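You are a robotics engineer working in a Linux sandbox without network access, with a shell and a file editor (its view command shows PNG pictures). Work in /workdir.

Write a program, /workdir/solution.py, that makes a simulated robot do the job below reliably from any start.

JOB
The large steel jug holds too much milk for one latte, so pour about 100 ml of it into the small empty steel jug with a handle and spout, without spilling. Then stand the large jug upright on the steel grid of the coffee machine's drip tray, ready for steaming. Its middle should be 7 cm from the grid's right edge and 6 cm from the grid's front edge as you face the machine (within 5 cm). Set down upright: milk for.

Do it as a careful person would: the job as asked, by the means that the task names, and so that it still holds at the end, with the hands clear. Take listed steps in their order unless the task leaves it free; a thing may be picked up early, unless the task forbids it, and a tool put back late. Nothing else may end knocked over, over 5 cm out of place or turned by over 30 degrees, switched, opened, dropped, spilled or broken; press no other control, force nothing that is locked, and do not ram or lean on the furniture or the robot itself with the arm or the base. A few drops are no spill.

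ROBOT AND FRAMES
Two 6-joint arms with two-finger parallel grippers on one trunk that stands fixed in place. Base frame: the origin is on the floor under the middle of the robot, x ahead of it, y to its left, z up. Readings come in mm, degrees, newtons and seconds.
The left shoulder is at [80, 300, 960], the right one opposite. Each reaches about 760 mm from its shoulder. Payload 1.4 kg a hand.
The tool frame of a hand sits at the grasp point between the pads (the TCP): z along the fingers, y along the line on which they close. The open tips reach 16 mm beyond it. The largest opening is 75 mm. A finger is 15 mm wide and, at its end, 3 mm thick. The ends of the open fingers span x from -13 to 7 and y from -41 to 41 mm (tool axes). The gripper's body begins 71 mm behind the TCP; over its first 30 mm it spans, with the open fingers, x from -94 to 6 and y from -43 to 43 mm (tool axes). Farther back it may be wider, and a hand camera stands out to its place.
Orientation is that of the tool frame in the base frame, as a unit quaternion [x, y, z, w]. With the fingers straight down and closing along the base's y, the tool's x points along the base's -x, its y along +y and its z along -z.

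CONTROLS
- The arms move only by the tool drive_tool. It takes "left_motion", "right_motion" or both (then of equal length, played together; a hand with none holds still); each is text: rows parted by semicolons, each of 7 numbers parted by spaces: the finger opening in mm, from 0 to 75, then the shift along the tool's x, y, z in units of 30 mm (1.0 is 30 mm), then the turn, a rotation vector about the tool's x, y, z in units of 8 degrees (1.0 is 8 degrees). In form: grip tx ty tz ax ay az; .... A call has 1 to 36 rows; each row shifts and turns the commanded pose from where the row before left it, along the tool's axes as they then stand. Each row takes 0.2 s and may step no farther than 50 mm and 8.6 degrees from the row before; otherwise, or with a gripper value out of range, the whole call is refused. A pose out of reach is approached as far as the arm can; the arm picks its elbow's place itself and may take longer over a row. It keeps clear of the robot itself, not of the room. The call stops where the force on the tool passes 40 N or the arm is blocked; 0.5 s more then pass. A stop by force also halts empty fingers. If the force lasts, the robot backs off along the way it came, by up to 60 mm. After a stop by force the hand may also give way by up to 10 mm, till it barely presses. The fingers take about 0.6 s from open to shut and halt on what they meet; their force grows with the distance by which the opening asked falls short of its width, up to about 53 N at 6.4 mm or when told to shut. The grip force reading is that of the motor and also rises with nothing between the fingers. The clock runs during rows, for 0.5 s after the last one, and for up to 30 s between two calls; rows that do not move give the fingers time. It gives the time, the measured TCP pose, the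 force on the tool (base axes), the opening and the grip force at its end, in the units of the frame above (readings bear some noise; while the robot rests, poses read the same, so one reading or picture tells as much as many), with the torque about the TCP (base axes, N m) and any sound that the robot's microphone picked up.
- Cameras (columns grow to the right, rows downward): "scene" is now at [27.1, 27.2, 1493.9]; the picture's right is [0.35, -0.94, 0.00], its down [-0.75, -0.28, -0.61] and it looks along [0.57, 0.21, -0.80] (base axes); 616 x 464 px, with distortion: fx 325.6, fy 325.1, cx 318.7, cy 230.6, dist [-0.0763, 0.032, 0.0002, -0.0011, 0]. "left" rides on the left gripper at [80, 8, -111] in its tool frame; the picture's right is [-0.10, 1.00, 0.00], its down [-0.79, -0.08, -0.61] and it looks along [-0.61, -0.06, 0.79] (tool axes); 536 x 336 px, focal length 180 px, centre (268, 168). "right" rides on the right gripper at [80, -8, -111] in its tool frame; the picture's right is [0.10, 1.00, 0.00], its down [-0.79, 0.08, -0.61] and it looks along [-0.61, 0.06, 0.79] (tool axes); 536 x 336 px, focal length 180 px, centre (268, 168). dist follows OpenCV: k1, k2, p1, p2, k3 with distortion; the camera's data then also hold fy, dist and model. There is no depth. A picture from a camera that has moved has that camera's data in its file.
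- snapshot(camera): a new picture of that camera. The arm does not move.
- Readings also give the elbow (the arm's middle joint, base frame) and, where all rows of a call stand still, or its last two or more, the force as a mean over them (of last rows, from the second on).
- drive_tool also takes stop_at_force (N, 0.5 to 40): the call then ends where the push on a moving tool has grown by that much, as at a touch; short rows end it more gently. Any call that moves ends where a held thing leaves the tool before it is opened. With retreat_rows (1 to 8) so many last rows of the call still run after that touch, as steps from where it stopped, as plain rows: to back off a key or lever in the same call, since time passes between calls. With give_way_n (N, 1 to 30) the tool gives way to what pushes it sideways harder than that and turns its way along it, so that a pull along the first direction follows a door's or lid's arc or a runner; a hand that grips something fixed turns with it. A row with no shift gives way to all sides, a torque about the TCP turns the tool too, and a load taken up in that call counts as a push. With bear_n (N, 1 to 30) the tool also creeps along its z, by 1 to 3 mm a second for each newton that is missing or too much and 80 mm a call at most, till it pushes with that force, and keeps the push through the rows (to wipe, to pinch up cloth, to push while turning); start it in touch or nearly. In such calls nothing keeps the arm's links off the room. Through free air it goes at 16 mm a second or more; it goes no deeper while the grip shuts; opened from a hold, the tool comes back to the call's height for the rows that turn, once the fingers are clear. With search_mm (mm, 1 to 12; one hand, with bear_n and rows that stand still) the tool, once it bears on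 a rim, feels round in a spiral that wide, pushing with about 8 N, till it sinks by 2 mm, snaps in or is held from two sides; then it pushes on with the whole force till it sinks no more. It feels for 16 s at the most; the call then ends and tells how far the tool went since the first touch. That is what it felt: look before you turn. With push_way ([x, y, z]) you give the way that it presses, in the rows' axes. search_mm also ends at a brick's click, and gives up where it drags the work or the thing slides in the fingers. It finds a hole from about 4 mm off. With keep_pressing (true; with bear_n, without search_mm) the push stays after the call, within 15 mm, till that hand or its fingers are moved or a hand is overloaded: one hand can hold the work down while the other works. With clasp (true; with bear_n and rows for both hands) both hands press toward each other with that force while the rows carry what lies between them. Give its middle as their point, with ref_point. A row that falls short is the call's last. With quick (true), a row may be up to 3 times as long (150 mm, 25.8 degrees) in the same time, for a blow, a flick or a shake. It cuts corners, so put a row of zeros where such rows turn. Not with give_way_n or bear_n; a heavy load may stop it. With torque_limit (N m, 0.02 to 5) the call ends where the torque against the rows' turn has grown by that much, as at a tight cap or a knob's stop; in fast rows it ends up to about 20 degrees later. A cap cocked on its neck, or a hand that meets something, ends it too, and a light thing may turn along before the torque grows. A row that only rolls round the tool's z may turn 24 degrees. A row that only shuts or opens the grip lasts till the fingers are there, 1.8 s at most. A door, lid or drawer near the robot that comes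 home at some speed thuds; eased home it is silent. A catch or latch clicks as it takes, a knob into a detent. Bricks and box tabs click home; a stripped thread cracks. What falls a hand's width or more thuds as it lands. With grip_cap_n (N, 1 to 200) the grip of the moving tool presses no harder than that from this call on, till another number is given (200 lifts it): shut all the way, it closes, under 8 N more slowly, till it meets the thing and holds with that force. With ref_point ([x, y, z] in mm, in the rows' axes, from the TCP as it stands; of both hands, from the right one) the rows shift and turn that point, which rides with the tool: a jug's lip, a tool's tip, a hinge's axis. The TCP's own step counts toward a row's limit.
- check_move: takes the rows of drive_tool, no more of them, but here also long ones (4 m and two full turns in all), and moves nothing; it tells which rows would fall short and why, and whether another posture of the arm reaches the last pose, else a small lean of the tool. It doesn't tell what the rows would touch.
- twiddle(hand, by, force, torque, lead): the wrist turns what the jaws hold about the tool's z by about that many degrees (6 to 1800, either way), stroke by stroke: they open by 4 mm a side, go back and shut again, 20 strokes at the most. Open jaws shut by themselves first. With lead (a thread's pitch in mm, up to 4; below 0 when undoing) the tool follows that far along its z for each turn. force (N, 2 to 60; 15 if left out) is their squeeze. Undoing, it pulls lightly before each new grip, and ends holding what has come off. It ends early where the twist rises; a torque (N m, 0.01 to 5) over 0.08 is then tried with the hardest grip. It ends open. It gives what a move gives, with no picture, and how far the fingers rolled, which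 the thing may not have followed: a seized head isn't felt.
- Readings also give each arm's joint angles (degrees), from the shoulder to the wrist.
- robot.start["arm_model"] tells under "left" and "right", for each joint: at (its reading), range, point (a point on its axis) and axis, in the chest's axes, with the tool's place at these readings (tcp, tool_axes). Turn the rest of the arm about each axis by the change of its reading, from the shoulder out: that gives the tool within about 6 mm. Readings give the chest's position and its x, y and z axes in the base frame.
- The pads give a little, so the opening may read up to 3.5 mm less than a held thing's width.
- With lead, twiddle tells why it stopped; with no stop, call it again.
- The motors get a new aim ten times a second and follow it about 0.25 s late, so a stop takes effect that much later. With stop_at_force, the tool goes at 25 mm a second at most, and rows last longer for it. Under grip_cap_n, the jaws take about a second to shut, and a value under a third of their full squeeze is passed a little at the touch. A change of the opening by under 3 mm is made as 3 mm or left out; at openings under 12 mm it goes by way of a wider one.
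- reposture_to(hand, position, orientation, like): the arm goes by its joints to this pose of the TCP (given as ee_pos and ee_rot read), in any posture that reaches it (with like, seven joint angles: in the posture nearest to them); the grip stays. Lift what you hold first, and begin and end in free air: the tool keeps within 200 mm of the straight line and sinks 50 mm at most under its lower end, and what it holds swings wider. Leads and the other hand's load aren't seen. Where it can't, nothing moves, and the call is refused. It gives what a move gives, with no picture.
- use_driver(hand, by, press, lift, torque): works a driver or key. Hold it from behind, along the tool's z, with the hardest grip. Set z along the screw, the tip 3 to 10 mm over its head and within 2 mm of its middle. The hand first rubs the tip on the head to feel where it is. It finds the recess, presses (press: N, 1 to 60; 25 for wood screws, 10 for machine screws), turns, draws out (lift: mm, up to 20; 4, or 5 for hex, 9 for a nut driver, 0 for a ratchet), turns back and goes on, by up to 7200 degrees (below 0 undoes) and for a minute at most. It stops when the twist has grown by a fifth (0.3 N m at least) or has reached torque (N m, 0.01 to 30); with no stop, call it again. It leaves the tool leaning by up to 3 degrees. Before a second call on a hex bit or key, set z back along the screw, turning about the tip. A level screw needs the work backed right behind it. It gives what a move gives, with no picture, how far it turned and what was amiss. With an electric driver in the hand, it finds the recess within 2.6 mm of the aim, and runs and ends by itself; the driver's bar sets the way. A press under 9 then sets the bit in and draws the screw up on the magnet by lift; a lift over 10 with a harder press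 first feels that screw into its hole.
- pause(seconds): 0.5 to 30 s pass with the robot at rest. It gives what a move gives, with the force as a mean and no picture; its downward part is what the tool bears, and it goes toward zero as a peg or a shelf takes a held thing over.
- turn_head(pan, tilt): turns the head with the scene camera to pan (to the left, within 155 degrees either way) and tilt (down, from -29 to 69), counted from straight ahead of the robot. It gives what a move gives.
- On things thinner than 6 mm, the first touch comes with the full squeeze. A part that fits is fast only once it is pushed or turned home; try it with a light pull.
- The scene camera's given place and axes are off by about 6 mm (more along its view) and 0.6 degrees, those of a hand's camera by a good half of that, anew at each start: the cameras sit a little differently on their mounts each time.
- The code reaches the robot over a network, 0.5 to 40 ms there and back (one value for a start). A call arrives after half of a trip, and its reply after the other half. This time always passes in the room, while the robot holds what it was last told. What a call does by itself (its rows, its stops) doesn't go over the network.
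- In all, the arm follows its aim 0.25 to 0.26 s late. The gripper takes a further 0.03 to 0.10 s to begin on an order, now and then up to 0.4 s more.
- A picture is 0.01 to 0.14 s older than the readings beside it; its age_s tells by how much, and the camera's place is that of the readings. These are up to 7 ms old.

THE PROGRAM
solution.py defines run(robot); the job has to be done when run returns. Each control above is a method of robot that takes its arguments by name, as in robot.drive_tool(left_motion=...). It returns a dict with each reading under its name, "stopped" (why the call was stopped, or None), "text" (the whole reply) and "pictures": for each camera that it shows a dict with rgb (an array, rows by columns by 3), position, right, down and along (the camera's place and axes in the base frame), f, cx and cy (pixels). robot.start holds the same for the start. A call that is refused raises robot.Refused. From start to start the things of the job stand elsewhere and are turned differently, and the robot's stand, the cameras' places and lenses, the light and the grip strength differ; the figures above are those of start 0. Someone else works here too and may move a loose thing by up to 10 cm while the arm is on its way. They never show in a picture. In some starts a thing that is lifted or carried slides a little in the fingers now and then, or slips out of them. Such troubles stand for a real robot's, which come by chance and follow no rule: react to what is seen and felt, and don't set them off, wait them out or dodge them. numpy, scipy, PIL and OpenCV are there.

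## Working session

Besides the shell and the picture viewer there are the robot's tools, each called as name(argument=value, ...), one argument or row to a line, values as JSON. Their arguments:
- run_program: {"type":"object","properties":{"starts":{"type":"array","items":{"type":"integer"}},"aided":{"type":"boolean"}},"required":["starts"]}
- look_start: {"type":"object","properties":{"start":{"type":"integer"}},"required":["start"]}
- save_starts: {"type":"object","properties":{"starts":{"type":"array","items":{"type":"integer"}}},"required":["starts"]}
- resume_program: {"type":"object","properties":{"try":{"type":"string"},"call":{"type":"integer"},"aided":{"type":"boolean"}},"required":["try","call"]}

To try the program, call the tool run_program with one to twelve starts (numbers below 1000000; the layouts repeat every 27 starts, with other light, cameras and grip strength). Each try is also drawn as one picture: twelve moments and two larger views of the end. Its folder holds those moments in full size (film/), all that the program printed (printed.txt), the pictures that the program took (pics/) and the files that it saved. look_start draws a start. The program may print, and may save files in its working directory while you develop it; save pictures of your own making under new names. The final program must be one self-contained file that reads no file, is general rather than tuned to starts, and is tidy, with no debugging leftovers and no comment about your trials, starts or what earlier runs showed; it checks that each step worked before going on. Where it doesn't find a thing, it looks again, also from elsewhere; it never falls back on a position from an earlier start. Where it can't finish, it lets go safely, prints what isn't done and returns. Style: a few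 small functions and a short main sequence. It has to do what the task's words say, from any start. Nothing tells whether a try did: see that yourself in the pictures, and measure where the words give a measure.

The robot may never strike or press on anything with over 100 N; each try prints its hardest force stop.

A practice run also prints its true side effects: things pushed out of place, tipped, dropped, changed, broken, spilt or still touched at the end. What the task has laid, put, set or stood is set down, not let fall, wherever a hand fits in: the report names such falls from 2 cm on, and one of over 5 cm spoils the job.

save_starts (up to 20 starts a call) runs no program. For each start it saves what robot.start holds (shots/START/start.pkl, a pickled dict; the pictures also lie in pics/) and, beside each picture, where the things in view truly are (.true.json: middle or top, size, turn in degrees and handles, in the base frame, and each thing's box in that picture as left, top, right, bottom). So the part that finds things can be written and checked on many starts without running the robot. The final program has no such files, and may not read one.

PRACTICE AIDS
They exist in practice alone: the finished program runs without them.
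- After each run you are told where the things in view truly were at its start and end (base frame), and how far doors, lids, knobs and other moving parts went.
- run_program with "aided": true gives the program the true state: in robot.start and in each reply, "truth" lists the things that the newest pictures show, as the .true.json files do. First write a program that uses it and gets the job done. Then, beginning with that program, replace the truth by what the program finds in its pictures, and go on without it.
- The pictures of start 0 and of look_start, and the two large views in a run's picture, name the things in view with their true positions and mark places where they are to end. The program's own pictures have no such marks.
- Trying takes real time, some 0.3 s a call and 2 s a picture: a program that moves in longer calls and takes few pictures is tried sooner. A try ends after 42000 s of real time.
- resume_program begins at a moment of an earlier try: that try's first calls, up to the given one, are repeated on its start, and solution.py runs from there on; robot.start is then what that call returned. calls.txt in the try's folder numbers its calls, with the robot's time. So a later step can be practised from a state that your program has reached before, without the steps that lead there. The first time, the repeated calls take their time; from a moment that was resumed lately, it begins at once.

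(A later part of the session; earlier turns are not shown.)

View /tmp/a.png

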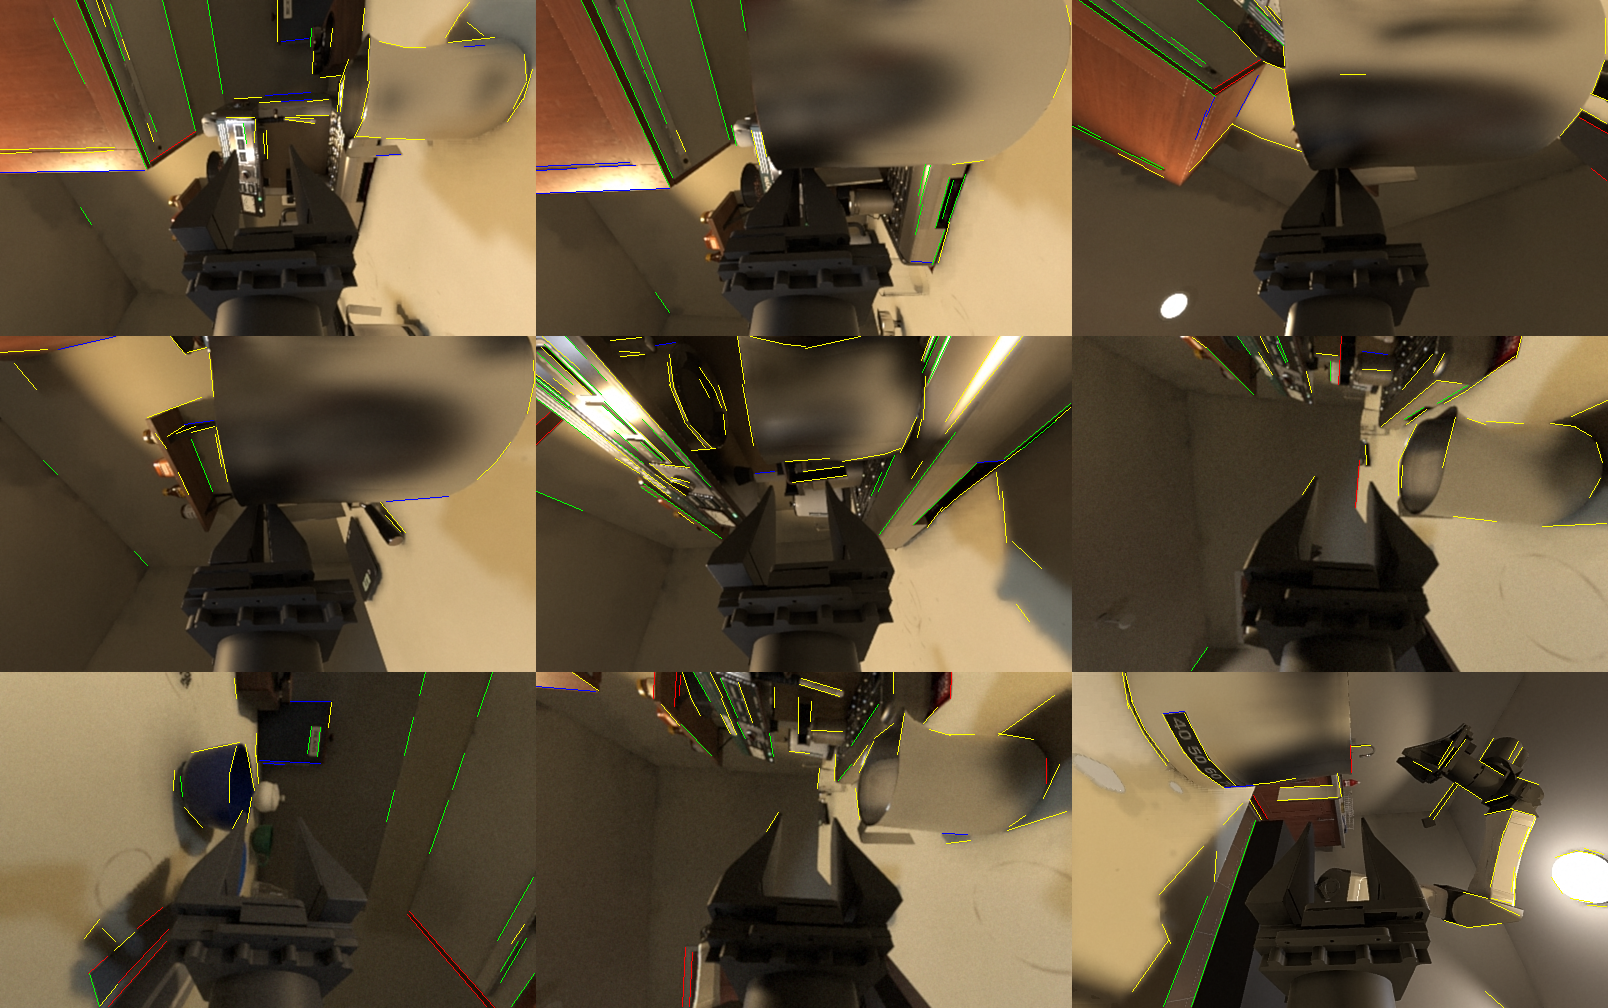

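```bash
cd /workdir/dev; ls; cat k.py; cat v.py
```

```text
an1.py
an2.py
an3.py
an4.py
an5.py
an6.py
an7.py
an8.py
an9.py
base.py
cov.py
dbg.py
e1.py
e2.py
e3.py
e4.py
e5.py
fit0.pkl
fit0.py
fit1.pkl
fit1.py
fr.py
hid.py
hid2.py
hid3.py
j.py
k.py
kin.py
lg.py
m.py
man.py
man2.py
mk.sh
mont.py
mot.py
old8
ov.py
p.py
pr.py
rel.py
seq.py
spy.py
t.py
v.py
vis0.py
from collections import namedtuple
from itertools import combinations, product

import cv2
import numpy as np
from scipy.ndimage import gaussian_filter, map_coordinates
from scipy.spatial.transform import Rotation

# Lengths are in mm, angles in degrees, poses are 4 x 4 matrices in the base frame.
X, Y, Z = np.eye(3)
SIDE = {"left": 1, "right": -1}
JOINT_LOW = np.array([-148, -88, 25, -88, 2, -118.0])
JOINT_HIGH = np.array([173, 118, 175, 88, 178, 118.0])
JOINT_SPRING = np.array([80, 80, 80, 10, 10, 10.0])  # N m per radian
JOINT_LAG = np.array([0.25, 0.8, 0.65, 0.5, 0.35, 0.2])  # how far friction holds a joint back
UPPER_ARM, FOREARM, FOREARM_BEND = 264.0, np.hypot(245, 60), np.degrees(np.arctan2(60, 245))
COUNTER = 900.0

PORTION, SHORTFALL = 100.0, 10.0  # ml
GOAL = np.array([60.0, 70.0])  # from the grid's front edge and from its right edge
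EMPTY_WEIGHT, USUAL_FILL = 1.7, 270.0  # N, ml
POUR_LEAD = 6.0  # a running stream needs this much more tilt than brings the milk to the lip
POUR_ROWS = 14  # rows of rest at the steepest tilt
OPEN = 42.0
HEAD_POSES = [(5, 45), (-15, 48), (22, 48), (5, 38)]
STANDING_MATCH, HELD_MATCH, CLOSE_MATCH, MILK_CONTRAST = 0.29, 0.25, 0.25, 0.02
ATTEMPTS = 8


# ---------------------------------------------------------------- geometry

def shift(x=0.0, y=0.0, z=0.0):
    offset = np.stack(np.broadcast_arrays(x, y, z), -1)
    pose = np.tile(np.eye(4), offset.shape[:-1] + (1, 1))
    pose[..., :3, 3] = offset
    return pose


def spin(vector):
    """The pose that turns by a rotation vector, or a stack of them."""
    vector = np.radians(np.asarray(vector, float))
    pose = np.tile(np.eye(4), vector.shape[:-1] + (1, 1))
    pose[..., :3, :3] = Rotation.from_rotvec(vector.reshape(-1, 3)).as_matrix().reshape(vector.shape + (3,))
    return pose


def turn(axis, angle):
    return spin(np.multiply.outer(angle, axis))


def apply(pose, points):
    return np.asarray(points) @ pose[..., :3, :3].swapaxes(-1, -2) + pose[..., None, :3, 3]


def inverse(pose):
    return np.linalg.inv(pose)


def unshifted(pose):
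    return shift(*-pose[:3, 3]) @ pose


def azimuth_of(vector):
    return np.degrees(np.arctan2(vector[1], vector[0]))


def tool_axes(azimuth, pitch=0.0, roll=0.0):
    """Fingers pointing toward the azimuth, pitched down from level; roll 0 has the camera beneath."""
    return turn(Z, azimuth) @ turn(Y, 90.0 + pitch) @ turn(Z, roll)


def step(start, end):
    """Shift and rotation vector from one pose to another, in the axes of the first."""
    change = inverse(start) @ end
    return change[:3, 3], np.degrees(Rotation.from_matrix(change[:3, :3]).as_rotvec())


def line(start, end, mm=20.0, degrees=5.0):
    """Poses along the straight way, without the first."""
    offset, angle = step(start, end)
    count = int(max(np.linalg.norm(offset) / mm, np.linalg.norm(angle) / degrees)) + 1
    share = np.arange(1, count + 1)[:, None] / count
    return start @ shift(*(share * offset).T) @ spin(share * angle)


# ---------------------------------------------------------------- arm model

def joints(hand, pose):
    """Joint angles for tool poses; a pose beyond reach gets a stretched elbow."""
    side = SIDE[hand]
    wrist = pose[..., :3, 3] - 166.4 * pose[..., :3, 2] - 44.0 * pose[..., :3, 0] - [60, 300 * side, 960]
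    azimuth = np.degrees(np.arctan2(wrist[..., 1], wrist[..., 0]))
    axes = turn(Z, -azimuth) @ pose
    yaw = np.degrees(np.arcsin(np.clip(axes[..., 1, 2], -1, 1)))
    pitch = np.arctan2(-axes[..., 2, 2], axes[..., 0, 2])
    sin, cos = np.sin(pitch), np.cos(pitch)
    roll = np.degrees(np.arctan2(sin * axes[..., 0, 1] + cos * axes[..., 2, 1],
                                 -sin * axes[..., 0, 0] - cos * axes[..., 2, 0]))
    out, up = np.hypot(wrist[..., 0], wrist[..., 1]) - 20 - 74 * cos, wrist[..., 2] + 74 * sin
    span = np.hypot(out, up)
    inner = np.clip((span ** 2 + UPPER_ARM ** 2 - FOREARM ** 2) / (2 * span * UPPER_ARM), -1, 1)
    outer = np.clip((span ** 2 - UPPER_ARM ** 2 - FOREARM ** 2) / (2 * UPPER_ARM * FOREARM), -1, 1)
    shoulder = np.degrees(np.arctan2(out, up) - np.arccos(inner))
    elbow = np.degrees(np.arccos(outer)) + FOREARM_BEND
    return np.stack([-side * azimuth, shoulder, elbow, np.degrees(pitch) + 90 - shoulder - elbow,
                     90 + side * yaw, -side * roll], -1)


def chain(hand, angles):
    """Tool pose, and each joint's place and axis, for joint angles."""
    side = SIDE[hand]
    links = [((60, 300 * side, 960), -side * Z, 0), ((20, 0, 0), Y, 0), ((0, 0, UPPER_ARM), Y, 90),
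             ((245, 0, 60), Y, 0), ((74, 0, 0), side * Z, 90), ((0, 0, 0), -side * X, 0)]
    pose, places, axes = np.eye(4), [], []
    for index, (offset, axis, zero) in enumerate(links):
        pose = pose @ shift(*offset) @ turn(axis, angles[..., index] - zero)
        places.append(pose[..., :3, 3])
        axes.append(pose[..., :3, :3] @ axis)
    return pose @ turn(Y, 90.0) @ shift(44, 0, 166.4), np.stack(places, -2), np.stack(axes, -2)


def joint_path(hand, poses):
    """Tool poses through some others by the shortest way of the joints, without the first."""
    angles = joints(hand, np.array(poses))
    legs = [np.linspace(a, b, int(np.abs(b - a).max() / 3.5) + 2)[1:] for a, b in zip(angles, angles[1:])]
    return chain(hand, np.vstack(legs))[0]


def sag(hand, angles, weight, centre):
    """How far the soft joints give under a weight (N) whose centre is given in the tool frame."""
    tool, places, axes = chain(hand, angles)
    torque = (np.cross(apply(tool, [centre]) - places, -Z) * axes).sum(-1) / 1000
    return np.degrees(np.asarray(weight)[..., None] * torque / JOINT_SPRING)


def slack(angles):
    """Degrees left to the nearest joint limit."""
    return np.minimum(angles - JOINT_LOW, JOINT_HIGH - angles).min(-1)
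from k import *


# ---------------------------------------------------------------- shapes

# A jug's frame has its origin under its axis and x toward the handle; the small jug is the large one scaled.
SMALL = np.diag([0.82, 0.82, 0.82, 1.0])
LIP = np.array([-55.7, 0.0, 109.0])
# The machine's frame has its origin on the grid's front right corner, x to the back and y to the left.
GRID_HEIGHT = COUNTER + 61
MACHINE_EDGES = [
    [(-30, 0, -4), (-30, 268, -4)], [(-32, -22, -59), (-32, 290, -59)], [(118, 0, 0), (118, 160, 0)],
    [(118, 0, 0), (-28, 0, 0), (-32, 0, -55)], [(100, 268, 0), (-28, 268, 0), (-32, 268, -55)],
    [(-32, 84, -57), (-32, 84, -41), (-32, 184, -41), (-32, 184, -57)],
    [(9, 0, 186), (9, 268, 186)], [(9, 0, 294), (9, 268, 294)],
    [(9, 202, 214), (9, 260, 214), (9, 260, 252), (9, 202, 252), (9, 202, 214)]]


def ring(radius, azimuth, height):
    azimuth = np.radians(azimuth)
    return np.stack(np.broadcast_arrays(radius * np.cos(azimuth), radius * np.sin(azimuth), height), -1)


def wall_radius(height):
    return np.interp(height, [6, 50, 95], [44.0, 41.3, 39.3])


def rim(around):
    spout = np.exp(-((180 - np.abs(around)) / 17.4) ** 3)
    return ring(41.2 + 14.5 * spout, around, 105.2 + 4.1 * spout)


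def body_curves(eye):
    """The sides and the foot of a jug as they show from a point in its frame."""
    facing, height = np.degrees(np.arctan2(eye[1], eye[0])), np.linspace(6, 95, 14)
    radius = wall_radius(height)
    half = np.degrees(np.arccos(np.clip((radius - 0.053 * (eye[2] - height)) / np.hypot(*eye[:2]), -1, 1)))
    return [ring(radius, facing + half, height), ring(radius, facing - half, height),
            ring(43.3, facing + np.linspace(-0.9, 0.9, 20) * half[0], 1.5)]


def handle_curves():
    bend = np.linspace(0, np.pi / 2, 4)
    profile = np.r_[np.linspace([42, 0, 97], [64.5, 0, 96.4], 6),
                    np.c_[67.6 + 8.5 * np.sin(bend), 0 * bend, 87.9 + 8.5 * np.cos(bend)],
                    np.linspace([76.1, 0, 84], [72.4, 0, 27], 10)]
    return [profile + 8.9 * Y, profile - 8.9 * Y, np.linspace([72.4, -6, 27], [72.4, 6, 27], 4)]


def strokes(curves):
    """The points of some curves and their tangents."""
    return np.vstack(curves), np.vstack([np.gradient(curve, axis=0) for curve in curves])


def bare_jug_outline(eye, more=()):
    """The visible edges of a jug without its handle, which the fingers cover when it is held."""
    points, tangents = strokes([rim(np.r_[-180:-140:3.0, -140:140:7.0, 140:181:3.0]), *body_curves(eye), *more])
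    toward = (eye - points) / np.linalg.norm(eye - points, axis=1)[:, None]
    x, y, z = (points[:, None] + toward[:, None] * np.arange(6, 130, 4)[:, None]).T
    behind = ((np.hypot(x, y) < 42.5 - 0.06 * z) & (z > 0) & (z < 103)).any(0)
    under_spout = (points[:, 0] < -30) & (points[:, 2] > 45) & (points[:, 2] < 100)
    return points[~behind & ~under_spout], tangents[~behind & ~under_spout]


def jug_outline(eye):
    return bare_jug_outline(eye, handle_curves())


def unblocked(eye, targets, centres, radii):
    """Whether each target shows from the eye past some balls."""
    ray = (targets - eye)[..., None, :]
    along = (((centres - eye) * ray).sum(-1) / np.square(ray).sum(-1)).clip(0, 1)
    return (np.linalg.norm(eye + along[..., None] * ray - centres, axis=-1) > radii).all(-1)


def partly_hidden(shape, pose, centres, radii):
    """A shape at about this pose, without what some balls hide of it."""
    def outline(eye):
        points, tangents = shape(eye)
        shown = unblocked(eye, points, apply(inverse(pose), centres), radii / np.linalg.norm(pose[:3, 0]))
        return (points[shown], tangents[shown]) if shown.sum() > 20 else (points, tangents)
    return outline


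def machine_outline(eye):
    return strokes([np.linspace(a, b, int(np.linalg.norm(np.subtract(a, b)) / 10) + 3)[1:-1]
                    for edge in MACHINE_EDGES for a, b in zip(edge, edge[1:])])


# ---------------------------------------------------------------- seeing

class View:
    """A picture with its camera, and how strongly edges of twelve directions run through each pixel."""

    def __init__(self, picture):
        self.picture, self.eye = picture, np.array(picture["position"], float)
        self.grey = np.log(picture["rgb"].astype(np.float32).mean(2) + 12)
        gx, gy, gxx, gxy, gyy = (gaussian_filter(self.grey, 1.0, order=order)
                                 for order in [(0, 1), (1, 0), (0, 2), (1, 1), (2, 0)])
        angle = np.arange(12, dtype=np.float32)[:, None, None] * np.float32(np.pi / 12)
        c, s = np.cos(angle), np.sin(angle)
        strength = np.hypot(c * gx + s * gy, c * c * gxx + 2 * c * s * gxy + s * s * gyy)
        strength /= strength + 0.04
        self.edges = {0: strength - 0.7 * np.roll(strength, 6, 0)}
        for blur in (1, 2, 4):
            self.edges[blur] = np.array([cv2.GaussianBlur(layer, (0, 0), blur) for layer in self.edges[0]])

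    def pixels(self, points):
        camera = self.picture
        seen = (points - self.eye) @ np.array([camera["right"], camera["down"], camera["along"]]).T
        depth = np.maximum(seen[..., 2], 1.0)
        x, y = seen[..., 0] / depth, seen[..., 1] / depth
        k1, k2, p1, p2, k3 = camera.get("dist", np.zeros(5))
        r2 = np.minimum(x * x + y * y, 2.0)
        gain = 1 + r2 * (k1 + r2 * (k2 + r2 * k3))
        x, y = x * gain + 2 * p1 * x * y + p2 * (r2 + 2 * x * x), y * gain + p1 * (r2 + 2 * y * y) + 2 * p2 * x * y
        return camera["cx"] - 0.5 + camera["f"] * x, camera["cy"] - 0.5 + camera.get("fy", camera["f"]) * y

    def brightness(self, points):
        return map_coordinates(self.grey, self.pixels(points)[::-1], order=1, mode="nearest")

    def match(self, poses, outline, blur):
        """How well an outline lies on the picture's edges at each pose."""
        points, tangents = outline
        u, v = self.pixels(apply(poses, points))
        u2, v2 = self.pixels(apply(poses, points + 0.1 * tangents))
        layer = np.round(np.arctan2(u2 - u, v - v2) * 12 / np.pi) % 12
        return map_coordinates(self.edges[blur], [layer, v, u], order=1, cval=0.1).mean(-1)

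    def eye_in(self, pose):
        return apply(inverse(pose), [self.eye])[0]

    def fit(self, shape, guess, spread, blurs=(4, 4, 2, 2, 2, 2, 1, 1, 1, 1, 0, 0, 0, 0, 0)):
        """The best pose of a shape and its match; spread is how far the guess may be off, in shifts and turns."""
        random = np.random.default_rng(0)

        def moved(change):
            change = change * spread
            return shift(*change[..., :3].T) @ guess @ shift(z=70) @ spin(change[..., 3:]) @ shift(z=-70)

        mean, covariance = np.zeros(6), np.eye(6)
        for index, blur in enumerate(blurs):
            outline = shape(self.eye_in(moved(mean)))
            changes = random.multivariate_normal(mean, covariance, 1500 if index < 2 else 400)
            scores = self.match(moved(changes), outline, blur) - 0.002 * np.square(changes).sum(1)
            best = changes[np.argsort(-scores)[:30]]
            mean, covariance = best.mean(0), 1.4 * np.cov(best.T) + 1e-4 * np.eye(6)
        return moved(mean), self.match(moved(mean), outline, 0)


def grid(*axes):
    return [values.ravel() for values in np.meshgrid(*axes)]


def jug_candidates(view, scale, xs, ys):
    """Places on the counter where a jug of this scale fits the picture, each with its match."""
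    x, y = grid(xs, ys)
    facing = np.degrees(np.arctan2(view.eye[1] - y, view.eye[0] - x))
    round_part = strokes([ring(41.2, np.arange(0, 360, 9), 105.2), *body_curves(np.array([500, 0, 600]))])
    scores = view.match(shift(x, y, COUNTER) @ turn(Z, facing) @ scale, round_part, 1)
    found = []
    for _ in range(4):
        peak = scores.argmax()
        scores[np.hypot(x - x[peak], y - y[peak]) < 40] = -1
        near = shift(*grid(x[peak] + np.arange(-12, 13, 4), y[peak] + np.arange(-6, 7, 3), COUNTER))
        trials = []
        for yaw in np.arange(0, 360, 8.0):
            poses = near @ turn(Z, yaw) @ scale
            matches = view.match(poses, jug_outline(view.eye_in(poses[0])), 0)
            trials.append((matches.max(), poses[matches.argmax()]))
        guess = max(trials, key=lambda trial: trial[0])[1]
        found.append(view.fit(jug_outline, guess, [5, 5, 0, 0, 0, 6], (1, 1, 0, 0, 0)))
    return found


def find_jugs(view, machine, scales):
    """The pose and match of each jug; no two may be the same thing, and a jug's steel mirrors the counter."""
    xs, ys = np.arange(350, machine[0, 3] - 45, 5), np.arange(-500, 500, 5)
    counter = np.median(view.brightness(np.stack(grid(xs[::5], ys[::5], COUNTER), -1)))

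    def rated(pose, match):
        wall = np.mean(view.brightness(apply(pose, np.vstack(body_curves(view.eye_in(pose))[:2]) * [0.8, 0.8, 0.7])))
        return pose, match - 0.2 * max(counter - wall - 0.35, 0)

    choices = product(*([rated(*found) for found in jug_candidates(view, scale, xs, ys)] for scale in scales))
    apart = [choice for choice in choices
             if all(np.linalg.norm(a[0][:2, 3] - b[0][:2, 3]) > 70 for a, b in combinations(choice, 2))]
    return max(apart, key=lambda choice: sum(match for _, match in choice))


def find_machine(view):
    poses = shift(*grid(np.arange(640, 820, 8), np.arange(-500, 400, 6), GRID_HEIGHT))
    guess = poses[view.match(poses, machine_outline(None), 2).argmax()]
    return view.fit(machine_outline, guess, [10, 10, 0, 0, 0, 1.5], (2, 2, 1, 1, 1, 0, 0))


# ---------------------------------------------------------------- the milk

def inside_of_jug():
    """The middles of the 2 mm cubes that fill the large jug."""
    x, y, z = grid(np.arange(-57, 45, 2.0), np.arange(-45, 46, 2.0), np.arange(3, 110, 2.0))
    spout = np.hypot(*rim(np.degrees(np.arctan2(y, x)))[:, :2].T) - 40
    inside = np.hypot(x, y) < wall_radius(z) - 1.8 + spout * np.clip((z - 60) / 49, 0, 1) ** 2
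    return np.c_[x, y, z][inside]


CUBES, CUBE_ML = inside_of_jug(), 0.008


def tilt_for(volume):
    """The tilt at which so much milk just reaches the lip."""
    tilts = np.arange(85, 15, -1.0)
    below = [((CUBES - LIP) @ [np.sin(angle), 0, np.cos(angle)] < 0).sum() for angle in np.radians(tilts)]
    return np.interp(volume, CUBE_ML * np.array(below), tilts)


def milk_volume(view, jug):
    """The milk in a nearly upright jug, from the line where it meets the far wall, and that line's contrast."""
    eye, levels = view.eye_in(jug), np.arange(10, 88, 0.25)[:, None]
    around = np.degrees(np.arctan2(-eye[1], -eye[0])) + np.linspace(-50, 50, 41)
    edge = ring(wall_radius(levels) - 1, around, levels)
    edge[..., 2] -= edge[..., :2] @ jug[2, :2]
    at_rim = edge + (eye - edge) * (105 - edge[..., 2:]) / (eye[2] - edge[..., 2:])
    visible = np.hypot(at_rim[..., 0], at_rim[..., 1]) < 36
    rise = view.brightness(apply(jug, edge - 1.5 * Z)) - view.brightness(apply(jug, edge + 1.5 * Z))
    contrast = gaussian_filter((rise.clip(-0.3, 0.3) * visible).sum(1) / np.maximum(visible.sum(1), 20), 2)
    level = levels[contrast.argmax(), 0]
    return CUBE_ML * ((level - CUBES[:, 2]) / 2 + 0.5).clip(0, 1).sum(), contrast.max()
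```

```bash
cd /workdir/dev; cat p.py; cat m.py
```

```text
from v import *


# ---------------------------------------------------------------- planning

Grasp = namedtuple("Grasp", "hand tool by_handle")  # tool: its pose in the jug's frame
Room = namedtuple("Room", "eye machine small large", defaults=[None])

# Obstacles are upright prisms with rounded corners: x, y and z ranges, and the radius.
MACHINE_SOLIDS = [(-32, 300, -25, 293, -61, -12, 0), (120, 300, -25, 293, 0, 450, 0), (-5, 300, -25, 293, 182, 450, 0),
                  (66, 66, 75, 75, 158, 190, 40), (26, 26, 7, 7, 70, 190, 8), (76, 76, 204, 204, 0, 190, 34),
                  (-30, 300, 293, 900, -61, 60, 0), (-30, 300, -600, -60, -61, 40, 0)]
SMALL_SOLIDS = [(0, 0, 0, 0, 0, 88, 36), (30, 60, -4, 4, 20, 81, 5), (-40, -30, 0, 0, 65, 90, 7)]
LARGE_SOLIDS = [(0, 0, 0, 0, 0, 108, 44), (-50, 72, 0, 0, 25, 108, 9)]
BASE_SOLIDS = [(320, 2000, -2000, 2000, 0, COUNTER - 15, 0), (-100, 30, -130, 130, 0, 1600, 50)]
# The hand and the held jug are sets of balls: x, y, z and the radius.
HAND_BALLS = np.array([(x, side * y, z, r) for side in (1, -1) for x, y, z, r in
                       [(0, 20, 4, 12), (-12, 26, -24, 22), (-36, 28, -60, 36), (-44, 20, -95, 42)]]
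                      + [(-44, 0, -135, 38), (87, 0, -120, 18), (50, 0, -130, 14), (10, 0, -140, 14)])
JUG_BALLS = np.array([(*point, 8) for height in (10, 40, 70, 98)
                      for point in ring(wall_radius(height) - 6, np.arange(0, 360, 45), height)]
                     + [(-49, 0, 103, 7), (-41, 0, 86, 7), (70, 0, 32, 9), (72, 0, 62, 9)])
# A level hand pinches the flat top of the handle from the side, so that rolling the wrist pours.
# Where the handle can't be reached, a pinch on the rim serves to stand the jug elsewhere first.
GRASPS = ([Grasp(hand, shift(53.5 / np.cos(np.radians(slant)), 0, 94)
                 @ tool_axes(side * (slant - 90), 0, -side * 90.0) @ shift(z=-3), True)
           for hand in SIDE for side in (1, -1) for slant in (2, 13, 24)]
          + [Grasp(hand, turn(Z, azimuth) @ shift(39, 0, 99) @ tool_axes(side * 90.0, 38), False)
             for hand in SIDE for side in (1, -1) for azimuth in (-125.0, -95.0, -65.0, 65.0, 95.0, 125.0)])
SKIM, CLEAR = 18.0, 120.0  # lifts for moving the jug on the counter, and over the small jug
AZIMUTHS = np.arange(0, 360, 12.0)


def distance(frame, solids, points):
    """From each point to the nearest of some prisms."""
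    back = inverse(frame)
    local = points @ back[:3, :3].T + back[:3, 3]
    x, y, z = local[..., 0], local[..., 1], local[..., 2]
    return np.min([np.hypot(np.maximum(np.hypot(x - x.clip(x0, x1), y - y.clip(y0, y1)) - radius, 0),
                            z - z.clip(z0, z1)) for x0, x1, y0, y1, z0, z1, radius in solids], 0)


def clearance(room, centres, radii):
    obstacles = [(np.eye(4), BASE_SOLIDS), (room.machine, MACHINE_SOLIDS), (room.small, SMALL_SOLIDS), (room.large, LARGE_SOLIDS)]
    return (np.min([distance(frame, solids, centres) for frame, solids in obstacles if frame is not None], 0) - radii).min(-1)


def arm_balls(hand, angles):
    tool, places, _ = chain(hand, angles)
    elbow, wrist = places[..., 2:3, :], places[..., 3:4, :]
    forearm = elbow + np.linspace(0, 1, 5)[:, None] * (wrist - elbow)
    return (np.concatenate([apply(tool, HAND_BALLS[:, :3]), forearm, places[..., 4:5, :]], -2),
            np.r_[HAND_BALLS[:, 3], 55, 45, 40, 40, 45, 48])


def risk(room, hand, tools, jugs=None):
    """Grows as tool poses near a joint's limit or an obstacle; infinite where they can't be taken."""
    angles = joints(hand, tools)
    usable = slack(angles) > 7
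    gap = clearance(room, *arm_balls(hand, angles[usable]))
    if jugs is not None:
        gap = np.minimum(gap, clearance(room, apply(jugs[usable], JUG_BALLS[:, :3]), JUG_BALLS[:, 3]))
    risks = np.full(usable.shape, np.inf)
    risks[usable] = np.where(gap > 6, (12 / slack(angles[usable])) ** 2 + (12 / np.maximum(gap, 6)) ** 2, np.inf)
    return risks


def carry_risk(room, grasp, jugs):
    return risk(room, grasp.hand, jugs @ grasp.tool, jugs)


def approach(tool):
    """The tool's poses on the way to a grasp: looking from above, before the jug, close to it and on it."""
    return np.stack([shift(z=85) @ tool @ shift(15, 0, -62), tool @ shift(-6, 0, -62), tool @ shift(z=-30), tool], -3)


def pick_risk(room, grasp, jugs):
    reaching = risk(room, grasp.hand, approach(jugs @ grasp.tool)).max(-1)
    return np.maximum(reaching, carry_risk(room, grasp, shift(z=SKIM) @ jugs)) + 4 * (not grasp.by_handle)


def skim_risk(room, grasp, jug, stations):
    """The risk of moving the jug low over the counter to each station."""
    start, ends = (joints(grasp.hand, shift(z=SKIM) @ pose @ grasp.tool) for pose in (jug, stations))
    tools = chain(grasp.hand, np.linspace(start, ends, 9))[0]
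    return carry_risk(room, grasp, tools @ inverse(grasp.tool)).max(0)


def pour_poses(small, azimuth, tilt, margin=14.0):
    """The jug tilted with its lip over the small one's mouth, as low as keeps the two apart."""
    tilted = shift(*small[:3, 3]) @ turn(Z, azimuth) @ shift(3, 0, 108) @ turn(Y, -np.asarray(tilt)) @ shift(*-LIP)
    raised = shift(z=np.arange(0, 130, 2.0)) @ tilted[..., None, :, :]
    gaps = (distance(small, SMALL_SOLIDS, apply(raised, JUG_BALLS[:, :3])) - JUG_BALLS[:, 3]).min(-1)
    return shift(z=2.0 * (gaps < margin).sum(-1)) @ tilted


def in_sight(room, grasp, jugs, targets):
    """Whether the head camera sees the targets past the arm that holds the jug."""
    centres, radii = arm_balls(grasp.hand, joints(grasp.hand, jugs @ grasp.tool))
    return unblocked(room.eye, targets, centres, radii + 12)


def best(risks, options):
    return risks.min(), options[risks.argmin()]


def plan_pour(room, grasp):
    """The risk and the handle's azimuth of the best way to pour."""
    jugs = pour_poses(room.small, AZIMUTHS[:, None], [0, 30, 45, 60, 72.0])
    seen = (in_sight(room, grasp, jugs[:, 2], apply(jugs[:, 2], [105 * Z])[:, 0])
            & in_sight(room, grasp, jugs[:, 0], room.small[:3, 3] + 88 * Z))
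    toward = room.eye[:2] - room.small[:2, 3]
    facing_away = jugs[:, 0, :2, 0] @ toward / np.linalg.norm(toward)
    height = apply(jugs[:, 2], [LIP])[:, 0, 2] - COUNTER - 108
    return best(carry_risk(room, grasp, jugs).max(-1) + np.where(seen, 0, np.inf) + 0.5 * (facing_away + 0.4) ** 2 + height / 60, AZIMUTHS)


def plan_gauge(room, grasp):
    """The risk and the jug's pose of the best way to show its inside to the head camera."""
    ahead, sideways, azimuth = grid([225, 250], SIDE[grasp.hand] * np.array([0, 50]), AZIMUTHS)
    jugs = shift(room.eye[0] + ahead, room.eye[1] + sideways, room.eye[2] - 105 - 1.35 * np.hypot(ahead, sideways)) @ turn(Z, azimuth)
    seen = in_sight(room, grasp, jugs, jugs[:, :3, 3] + 105 * Z) & in_sight(room, grasp, jugs, jugs[:, :3, 3] + 10 * Z)
    return best(carry_risk(room, grasp, jugs) + np.where(seen, 0, np.inf) + np.hypot(ahead, sideways) / 200 - 1, jugs)


def way_in(jug):
    """The jug's poses from before the machine to just over its place on the grid."""
    return shift(np.array([-150, -120, -90, -60, -30, 0]), 0, np.array([50, 50, 40, 26, 22, 20])) @ jug[..., None, :, :]


def plan_place(room, grasp):
    """The risk and the jug's pose of the best way to stand it on the grid."""
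    left, azimuth = grid([76, 82, 88], AZIMUTHS)
    jugs = room.machine @ shift(54, left) @ turn(Z, azimuth)
    way_out = risk(room, grasp.hand, jugs @ grasp.tool @ shift(z=-60))
    return best(np.maximum(carry_risk(room, grasp, way_in(jugs)).max(-1), way_out) + (left - 76) / 60, jugs)


def plan_stations(room, jug, goal_risks):
    """Poses to stand the jug at, and for each grasp the risk of leaving it there and going on to the goal."""
    x, y, azimuth = grid([420, 480], jug[1, 3] + np.arange(-240, 241, 60), AZIMUTHS)
    stations = shift(x, y, COUNTER) @ turn(Z, azimuth)
    risks = np.array([pick_risk(room, grasp, stations) for grasp in GRASPS]) + np.abs(y - jug[1, 3]) / 800
    totals = np.array(goal_risks)
    for _ in range(3):
        onward = risks + (risks + totals[:, None]).min(0) + 2
        totals = np.minimum(goal_risks, onward.min(1))
    return stations, onward


def plan_grasp(room, jug, goal_risks):
    """The grasp to take next, and where to stand the jug with it if that grasp doesn't serve the goal."""
    stations, onward = plan_stations(room, jug, goal_risks)
    options = []
    for grasp, goal_risk, station_risks in zip(GRASPS, goal_risks, onward):
        taking = pick_risk(room, grasp, jug)
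        if taking < np.inf:
            moving, station = best(station_risks + skim_risk(room, grasp, jug, stations), stations)
            options += [(taking + goal_risk, grasp, None), (taking + moving, grasp, station)]
    return min(options, key=lambda option: option[0], default=(np.inf, None, None))


def route(room, hand, start, end, held):
    """Tool poses from start to end: directly, or with the arm drawn in on the way if that is clearer."""
    middle = joints(hand, np.array([start, end])).mean(0)
    drawn_in = chain(hand, np.r_[middle[0], 0, 125, middle[1:4].sum() - 125, middle[4:]])[0]

    def crowding(tools):
        gap = clearance(room, *arm_balls(hand, joints(hand, tools)))
        if held is not None:
            gap = np.minimum(gap, clearance(room, apply(tools @ inverse(held), JUG_BALLS[:, :3]), JUG_BALLS[:, 3]))
        return np.square(np.maximum(25 - gap, 0)).sum()

    direct, around = joint_path(hand, [start, end]), joint_path(hand, [start, drawn_in, end])
    return around if room and crowding(around) + 100 < crowding(direct) else direct
from p import *


# ---------------------------------------------------------------- moving

class Setback(Exception):
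    """A step did not work; the robot has to draw back and look again."""


class Arm:
    """Drives one arm to wanted poses, aiming off by what its soft joints give and its friction holds back."""

    def __init__(self, robot, hand):
        self.robot, self.hand, self.reply = robot, hand, robot.start
        self.opening, self.weight, self.centre = OPEN, 0.0, np.zeros(3)
        self.way_out = []  # the poses that lead back into free air
        self.take_stock()

    @property
    def at(self):
        pose = shift(*self.reply[self.hand + "_ee_pos"])
        pose[:3, :3] = Rotation.from_quat(self.reply[self.hand + "_ee_rot"]).as_matrix()
        return pose

    @property
    def holding(self):
        return self.opening == 0 and 1.0 < self.reply[self.hand + "_opening"] < 8

    @property
    def miss(self):
        """How far the tool is from the wanted pose, counting 2 mm for a degree."""
        offset, angle = step(self.at, self.want)
        return max(np.linalg.norm(offset), 2 * np.linalg.norm(angle))

    def stay(self):
        """Makes the place where the arm has come to rest the wanted one."""
        self.want, self.trim, self.lag = self.at, np.zeros(6), np.zeros(6)
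        self.angles = joints(self.hand, self.want)

    def take_stock(self):
        """Infers the motors' aim from the readings."""
        self.stay()
        self.aim = chain(self.hand, self.angles - sag(self.hand, self.angles, self.weight, self.centre))[0]

    def follow(self, poses, weight=None, rest=2):
        """Goes through the poses, a row each, while the borne weight changes to the one given."""
        weights = np.linspace(self.weight, self.weight if weight is None else weight, len(poses) + 1)[1:]
        aims = [self.aim]
        for angles, borne in zip(joints(self.hand, np.array(poses)) + self.trim, weights):
            self.lag, self.angles = np.clip(self.lag + 3 * (angles - self.angles), -JOINT_LAG, JOINT_LAG), angles
            angles = np.clip(angles + self.lag - sag(self.hand, angles, borne, self.centre), JOINT_LOW + 1, JOINT_HIGH - 1)
            aims += list(line(aims[-1], chain(self.hand, angles)[0], 45, 8.2))
        aims += [aims[-1]] * rest
        self.want, self.weight = poses[-1], weights[-1]
        for first in range(1, len(aims), 36):
            self.send(aims[first:first + 36])

    def send(self, aims):
        rows = []
        for aim in aims:
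            offset, angle = step(self.aim, aim)
            rows.append(" ".join(f"{value:.5f}" for value in [self.opening, *offset / 30, *angle / 8]))
            self.aim = aim
        self.reply = self.robot.drive_tool(**{self.hand + "_motion": ";".join(rows)})
        if self.reply["stopped"] or self.weight and not self.holding:
            self.weight *= self.holding
            self.take_stock()
            raise Setback(f"the {self.hand} arm stopped: {self.reply['stopped'] or 'the jug left its fingers'}")

    def go(self, pose, mm=15.0, degrees=4.0, **options):
        self.follow(line(self.want, pose, mm, degrees), **options)

    def settle(self, mm=2.5):
        """Trims the aim until the readings agree with the wanted pose; for free air only."""
        for _ in range(3):
            if self.miss < mm:
                return
            error = joints(self.hand, self.want) - joints(self.hand, self.at)
            self.trim = self.trim + np.clip(0.8 * error, -1.2, 1.2)
            self.follow([self.want], rest=1)
        if self.miss > 10:
            self.stay()
            raise Setback(f"something holds the {self.hand} arm back")

    def grip(self, opening):
        self.opening = opening
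        self.follow([self.want], rest=4)

    def release(self):
        """Takes the spring out of the joints, so that the hand stays where it is, and opens."""
        self.stay()
        self.follow([self.want], weight=0.0)
        self.grip(OPEN)
        back = self.want @ shift(z=-62)
        self.way_out = [back, shift(z=80) @ back]

    def leave(self, weight):
        while self.way_out:
            self.go(self.way_out.pop(0), mm=10, weight=weight * self.holding, rest=0)


class Hold:
    """The jug in a hand: turns wanted poses of the jug into poses of the tool, as pictures correct them."""

    def __init__(self, arm, grasp, jug):
        self.arm, self.grasp, self.tool, self.offset = arm, grasp, grasp.tool.copy(), np.zeros(3)
        self.believe(jug)
        self.offset[2] = (jug @ self.tool)[2, 3] - arm.at[2, 3]
        arm.centre = apply(inverse(self.tool), [(3, 0, 40)])[0]

    @property
    def jug(self):
        return shift(*self.offset) @ self.arm.at @ inverse(self.tool)

    def tools(self, jugs):
        return shift(*-self.offset) @ jugs @ self.tool

    def balls(self):
        centres, radii = arm_balls(self.arm.hand, joints(self.arm.hand, self.arm.at))
        return centres + self.offset, radii

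    def believe(self, jug):
        """Takes over a seen pose, but not its height, which one camera can't tell."""
        self.tool[:3, :3] = (inverse(jug) @ self.arm.at)[:3, :3]
        self.offset[:2] = (jug @ self.tool)[:2, 3] - self.arm.at[:2, 3]

    def find(self, view, spread):
        jug, match = view.fit(partly_hidden(bare_jug_outline, self.jug, *self.balls()), self.jug, spread)
        if match < HELD_MATCH:
            raise Setback("the jug isn't seen in the hand")
        return jug
```

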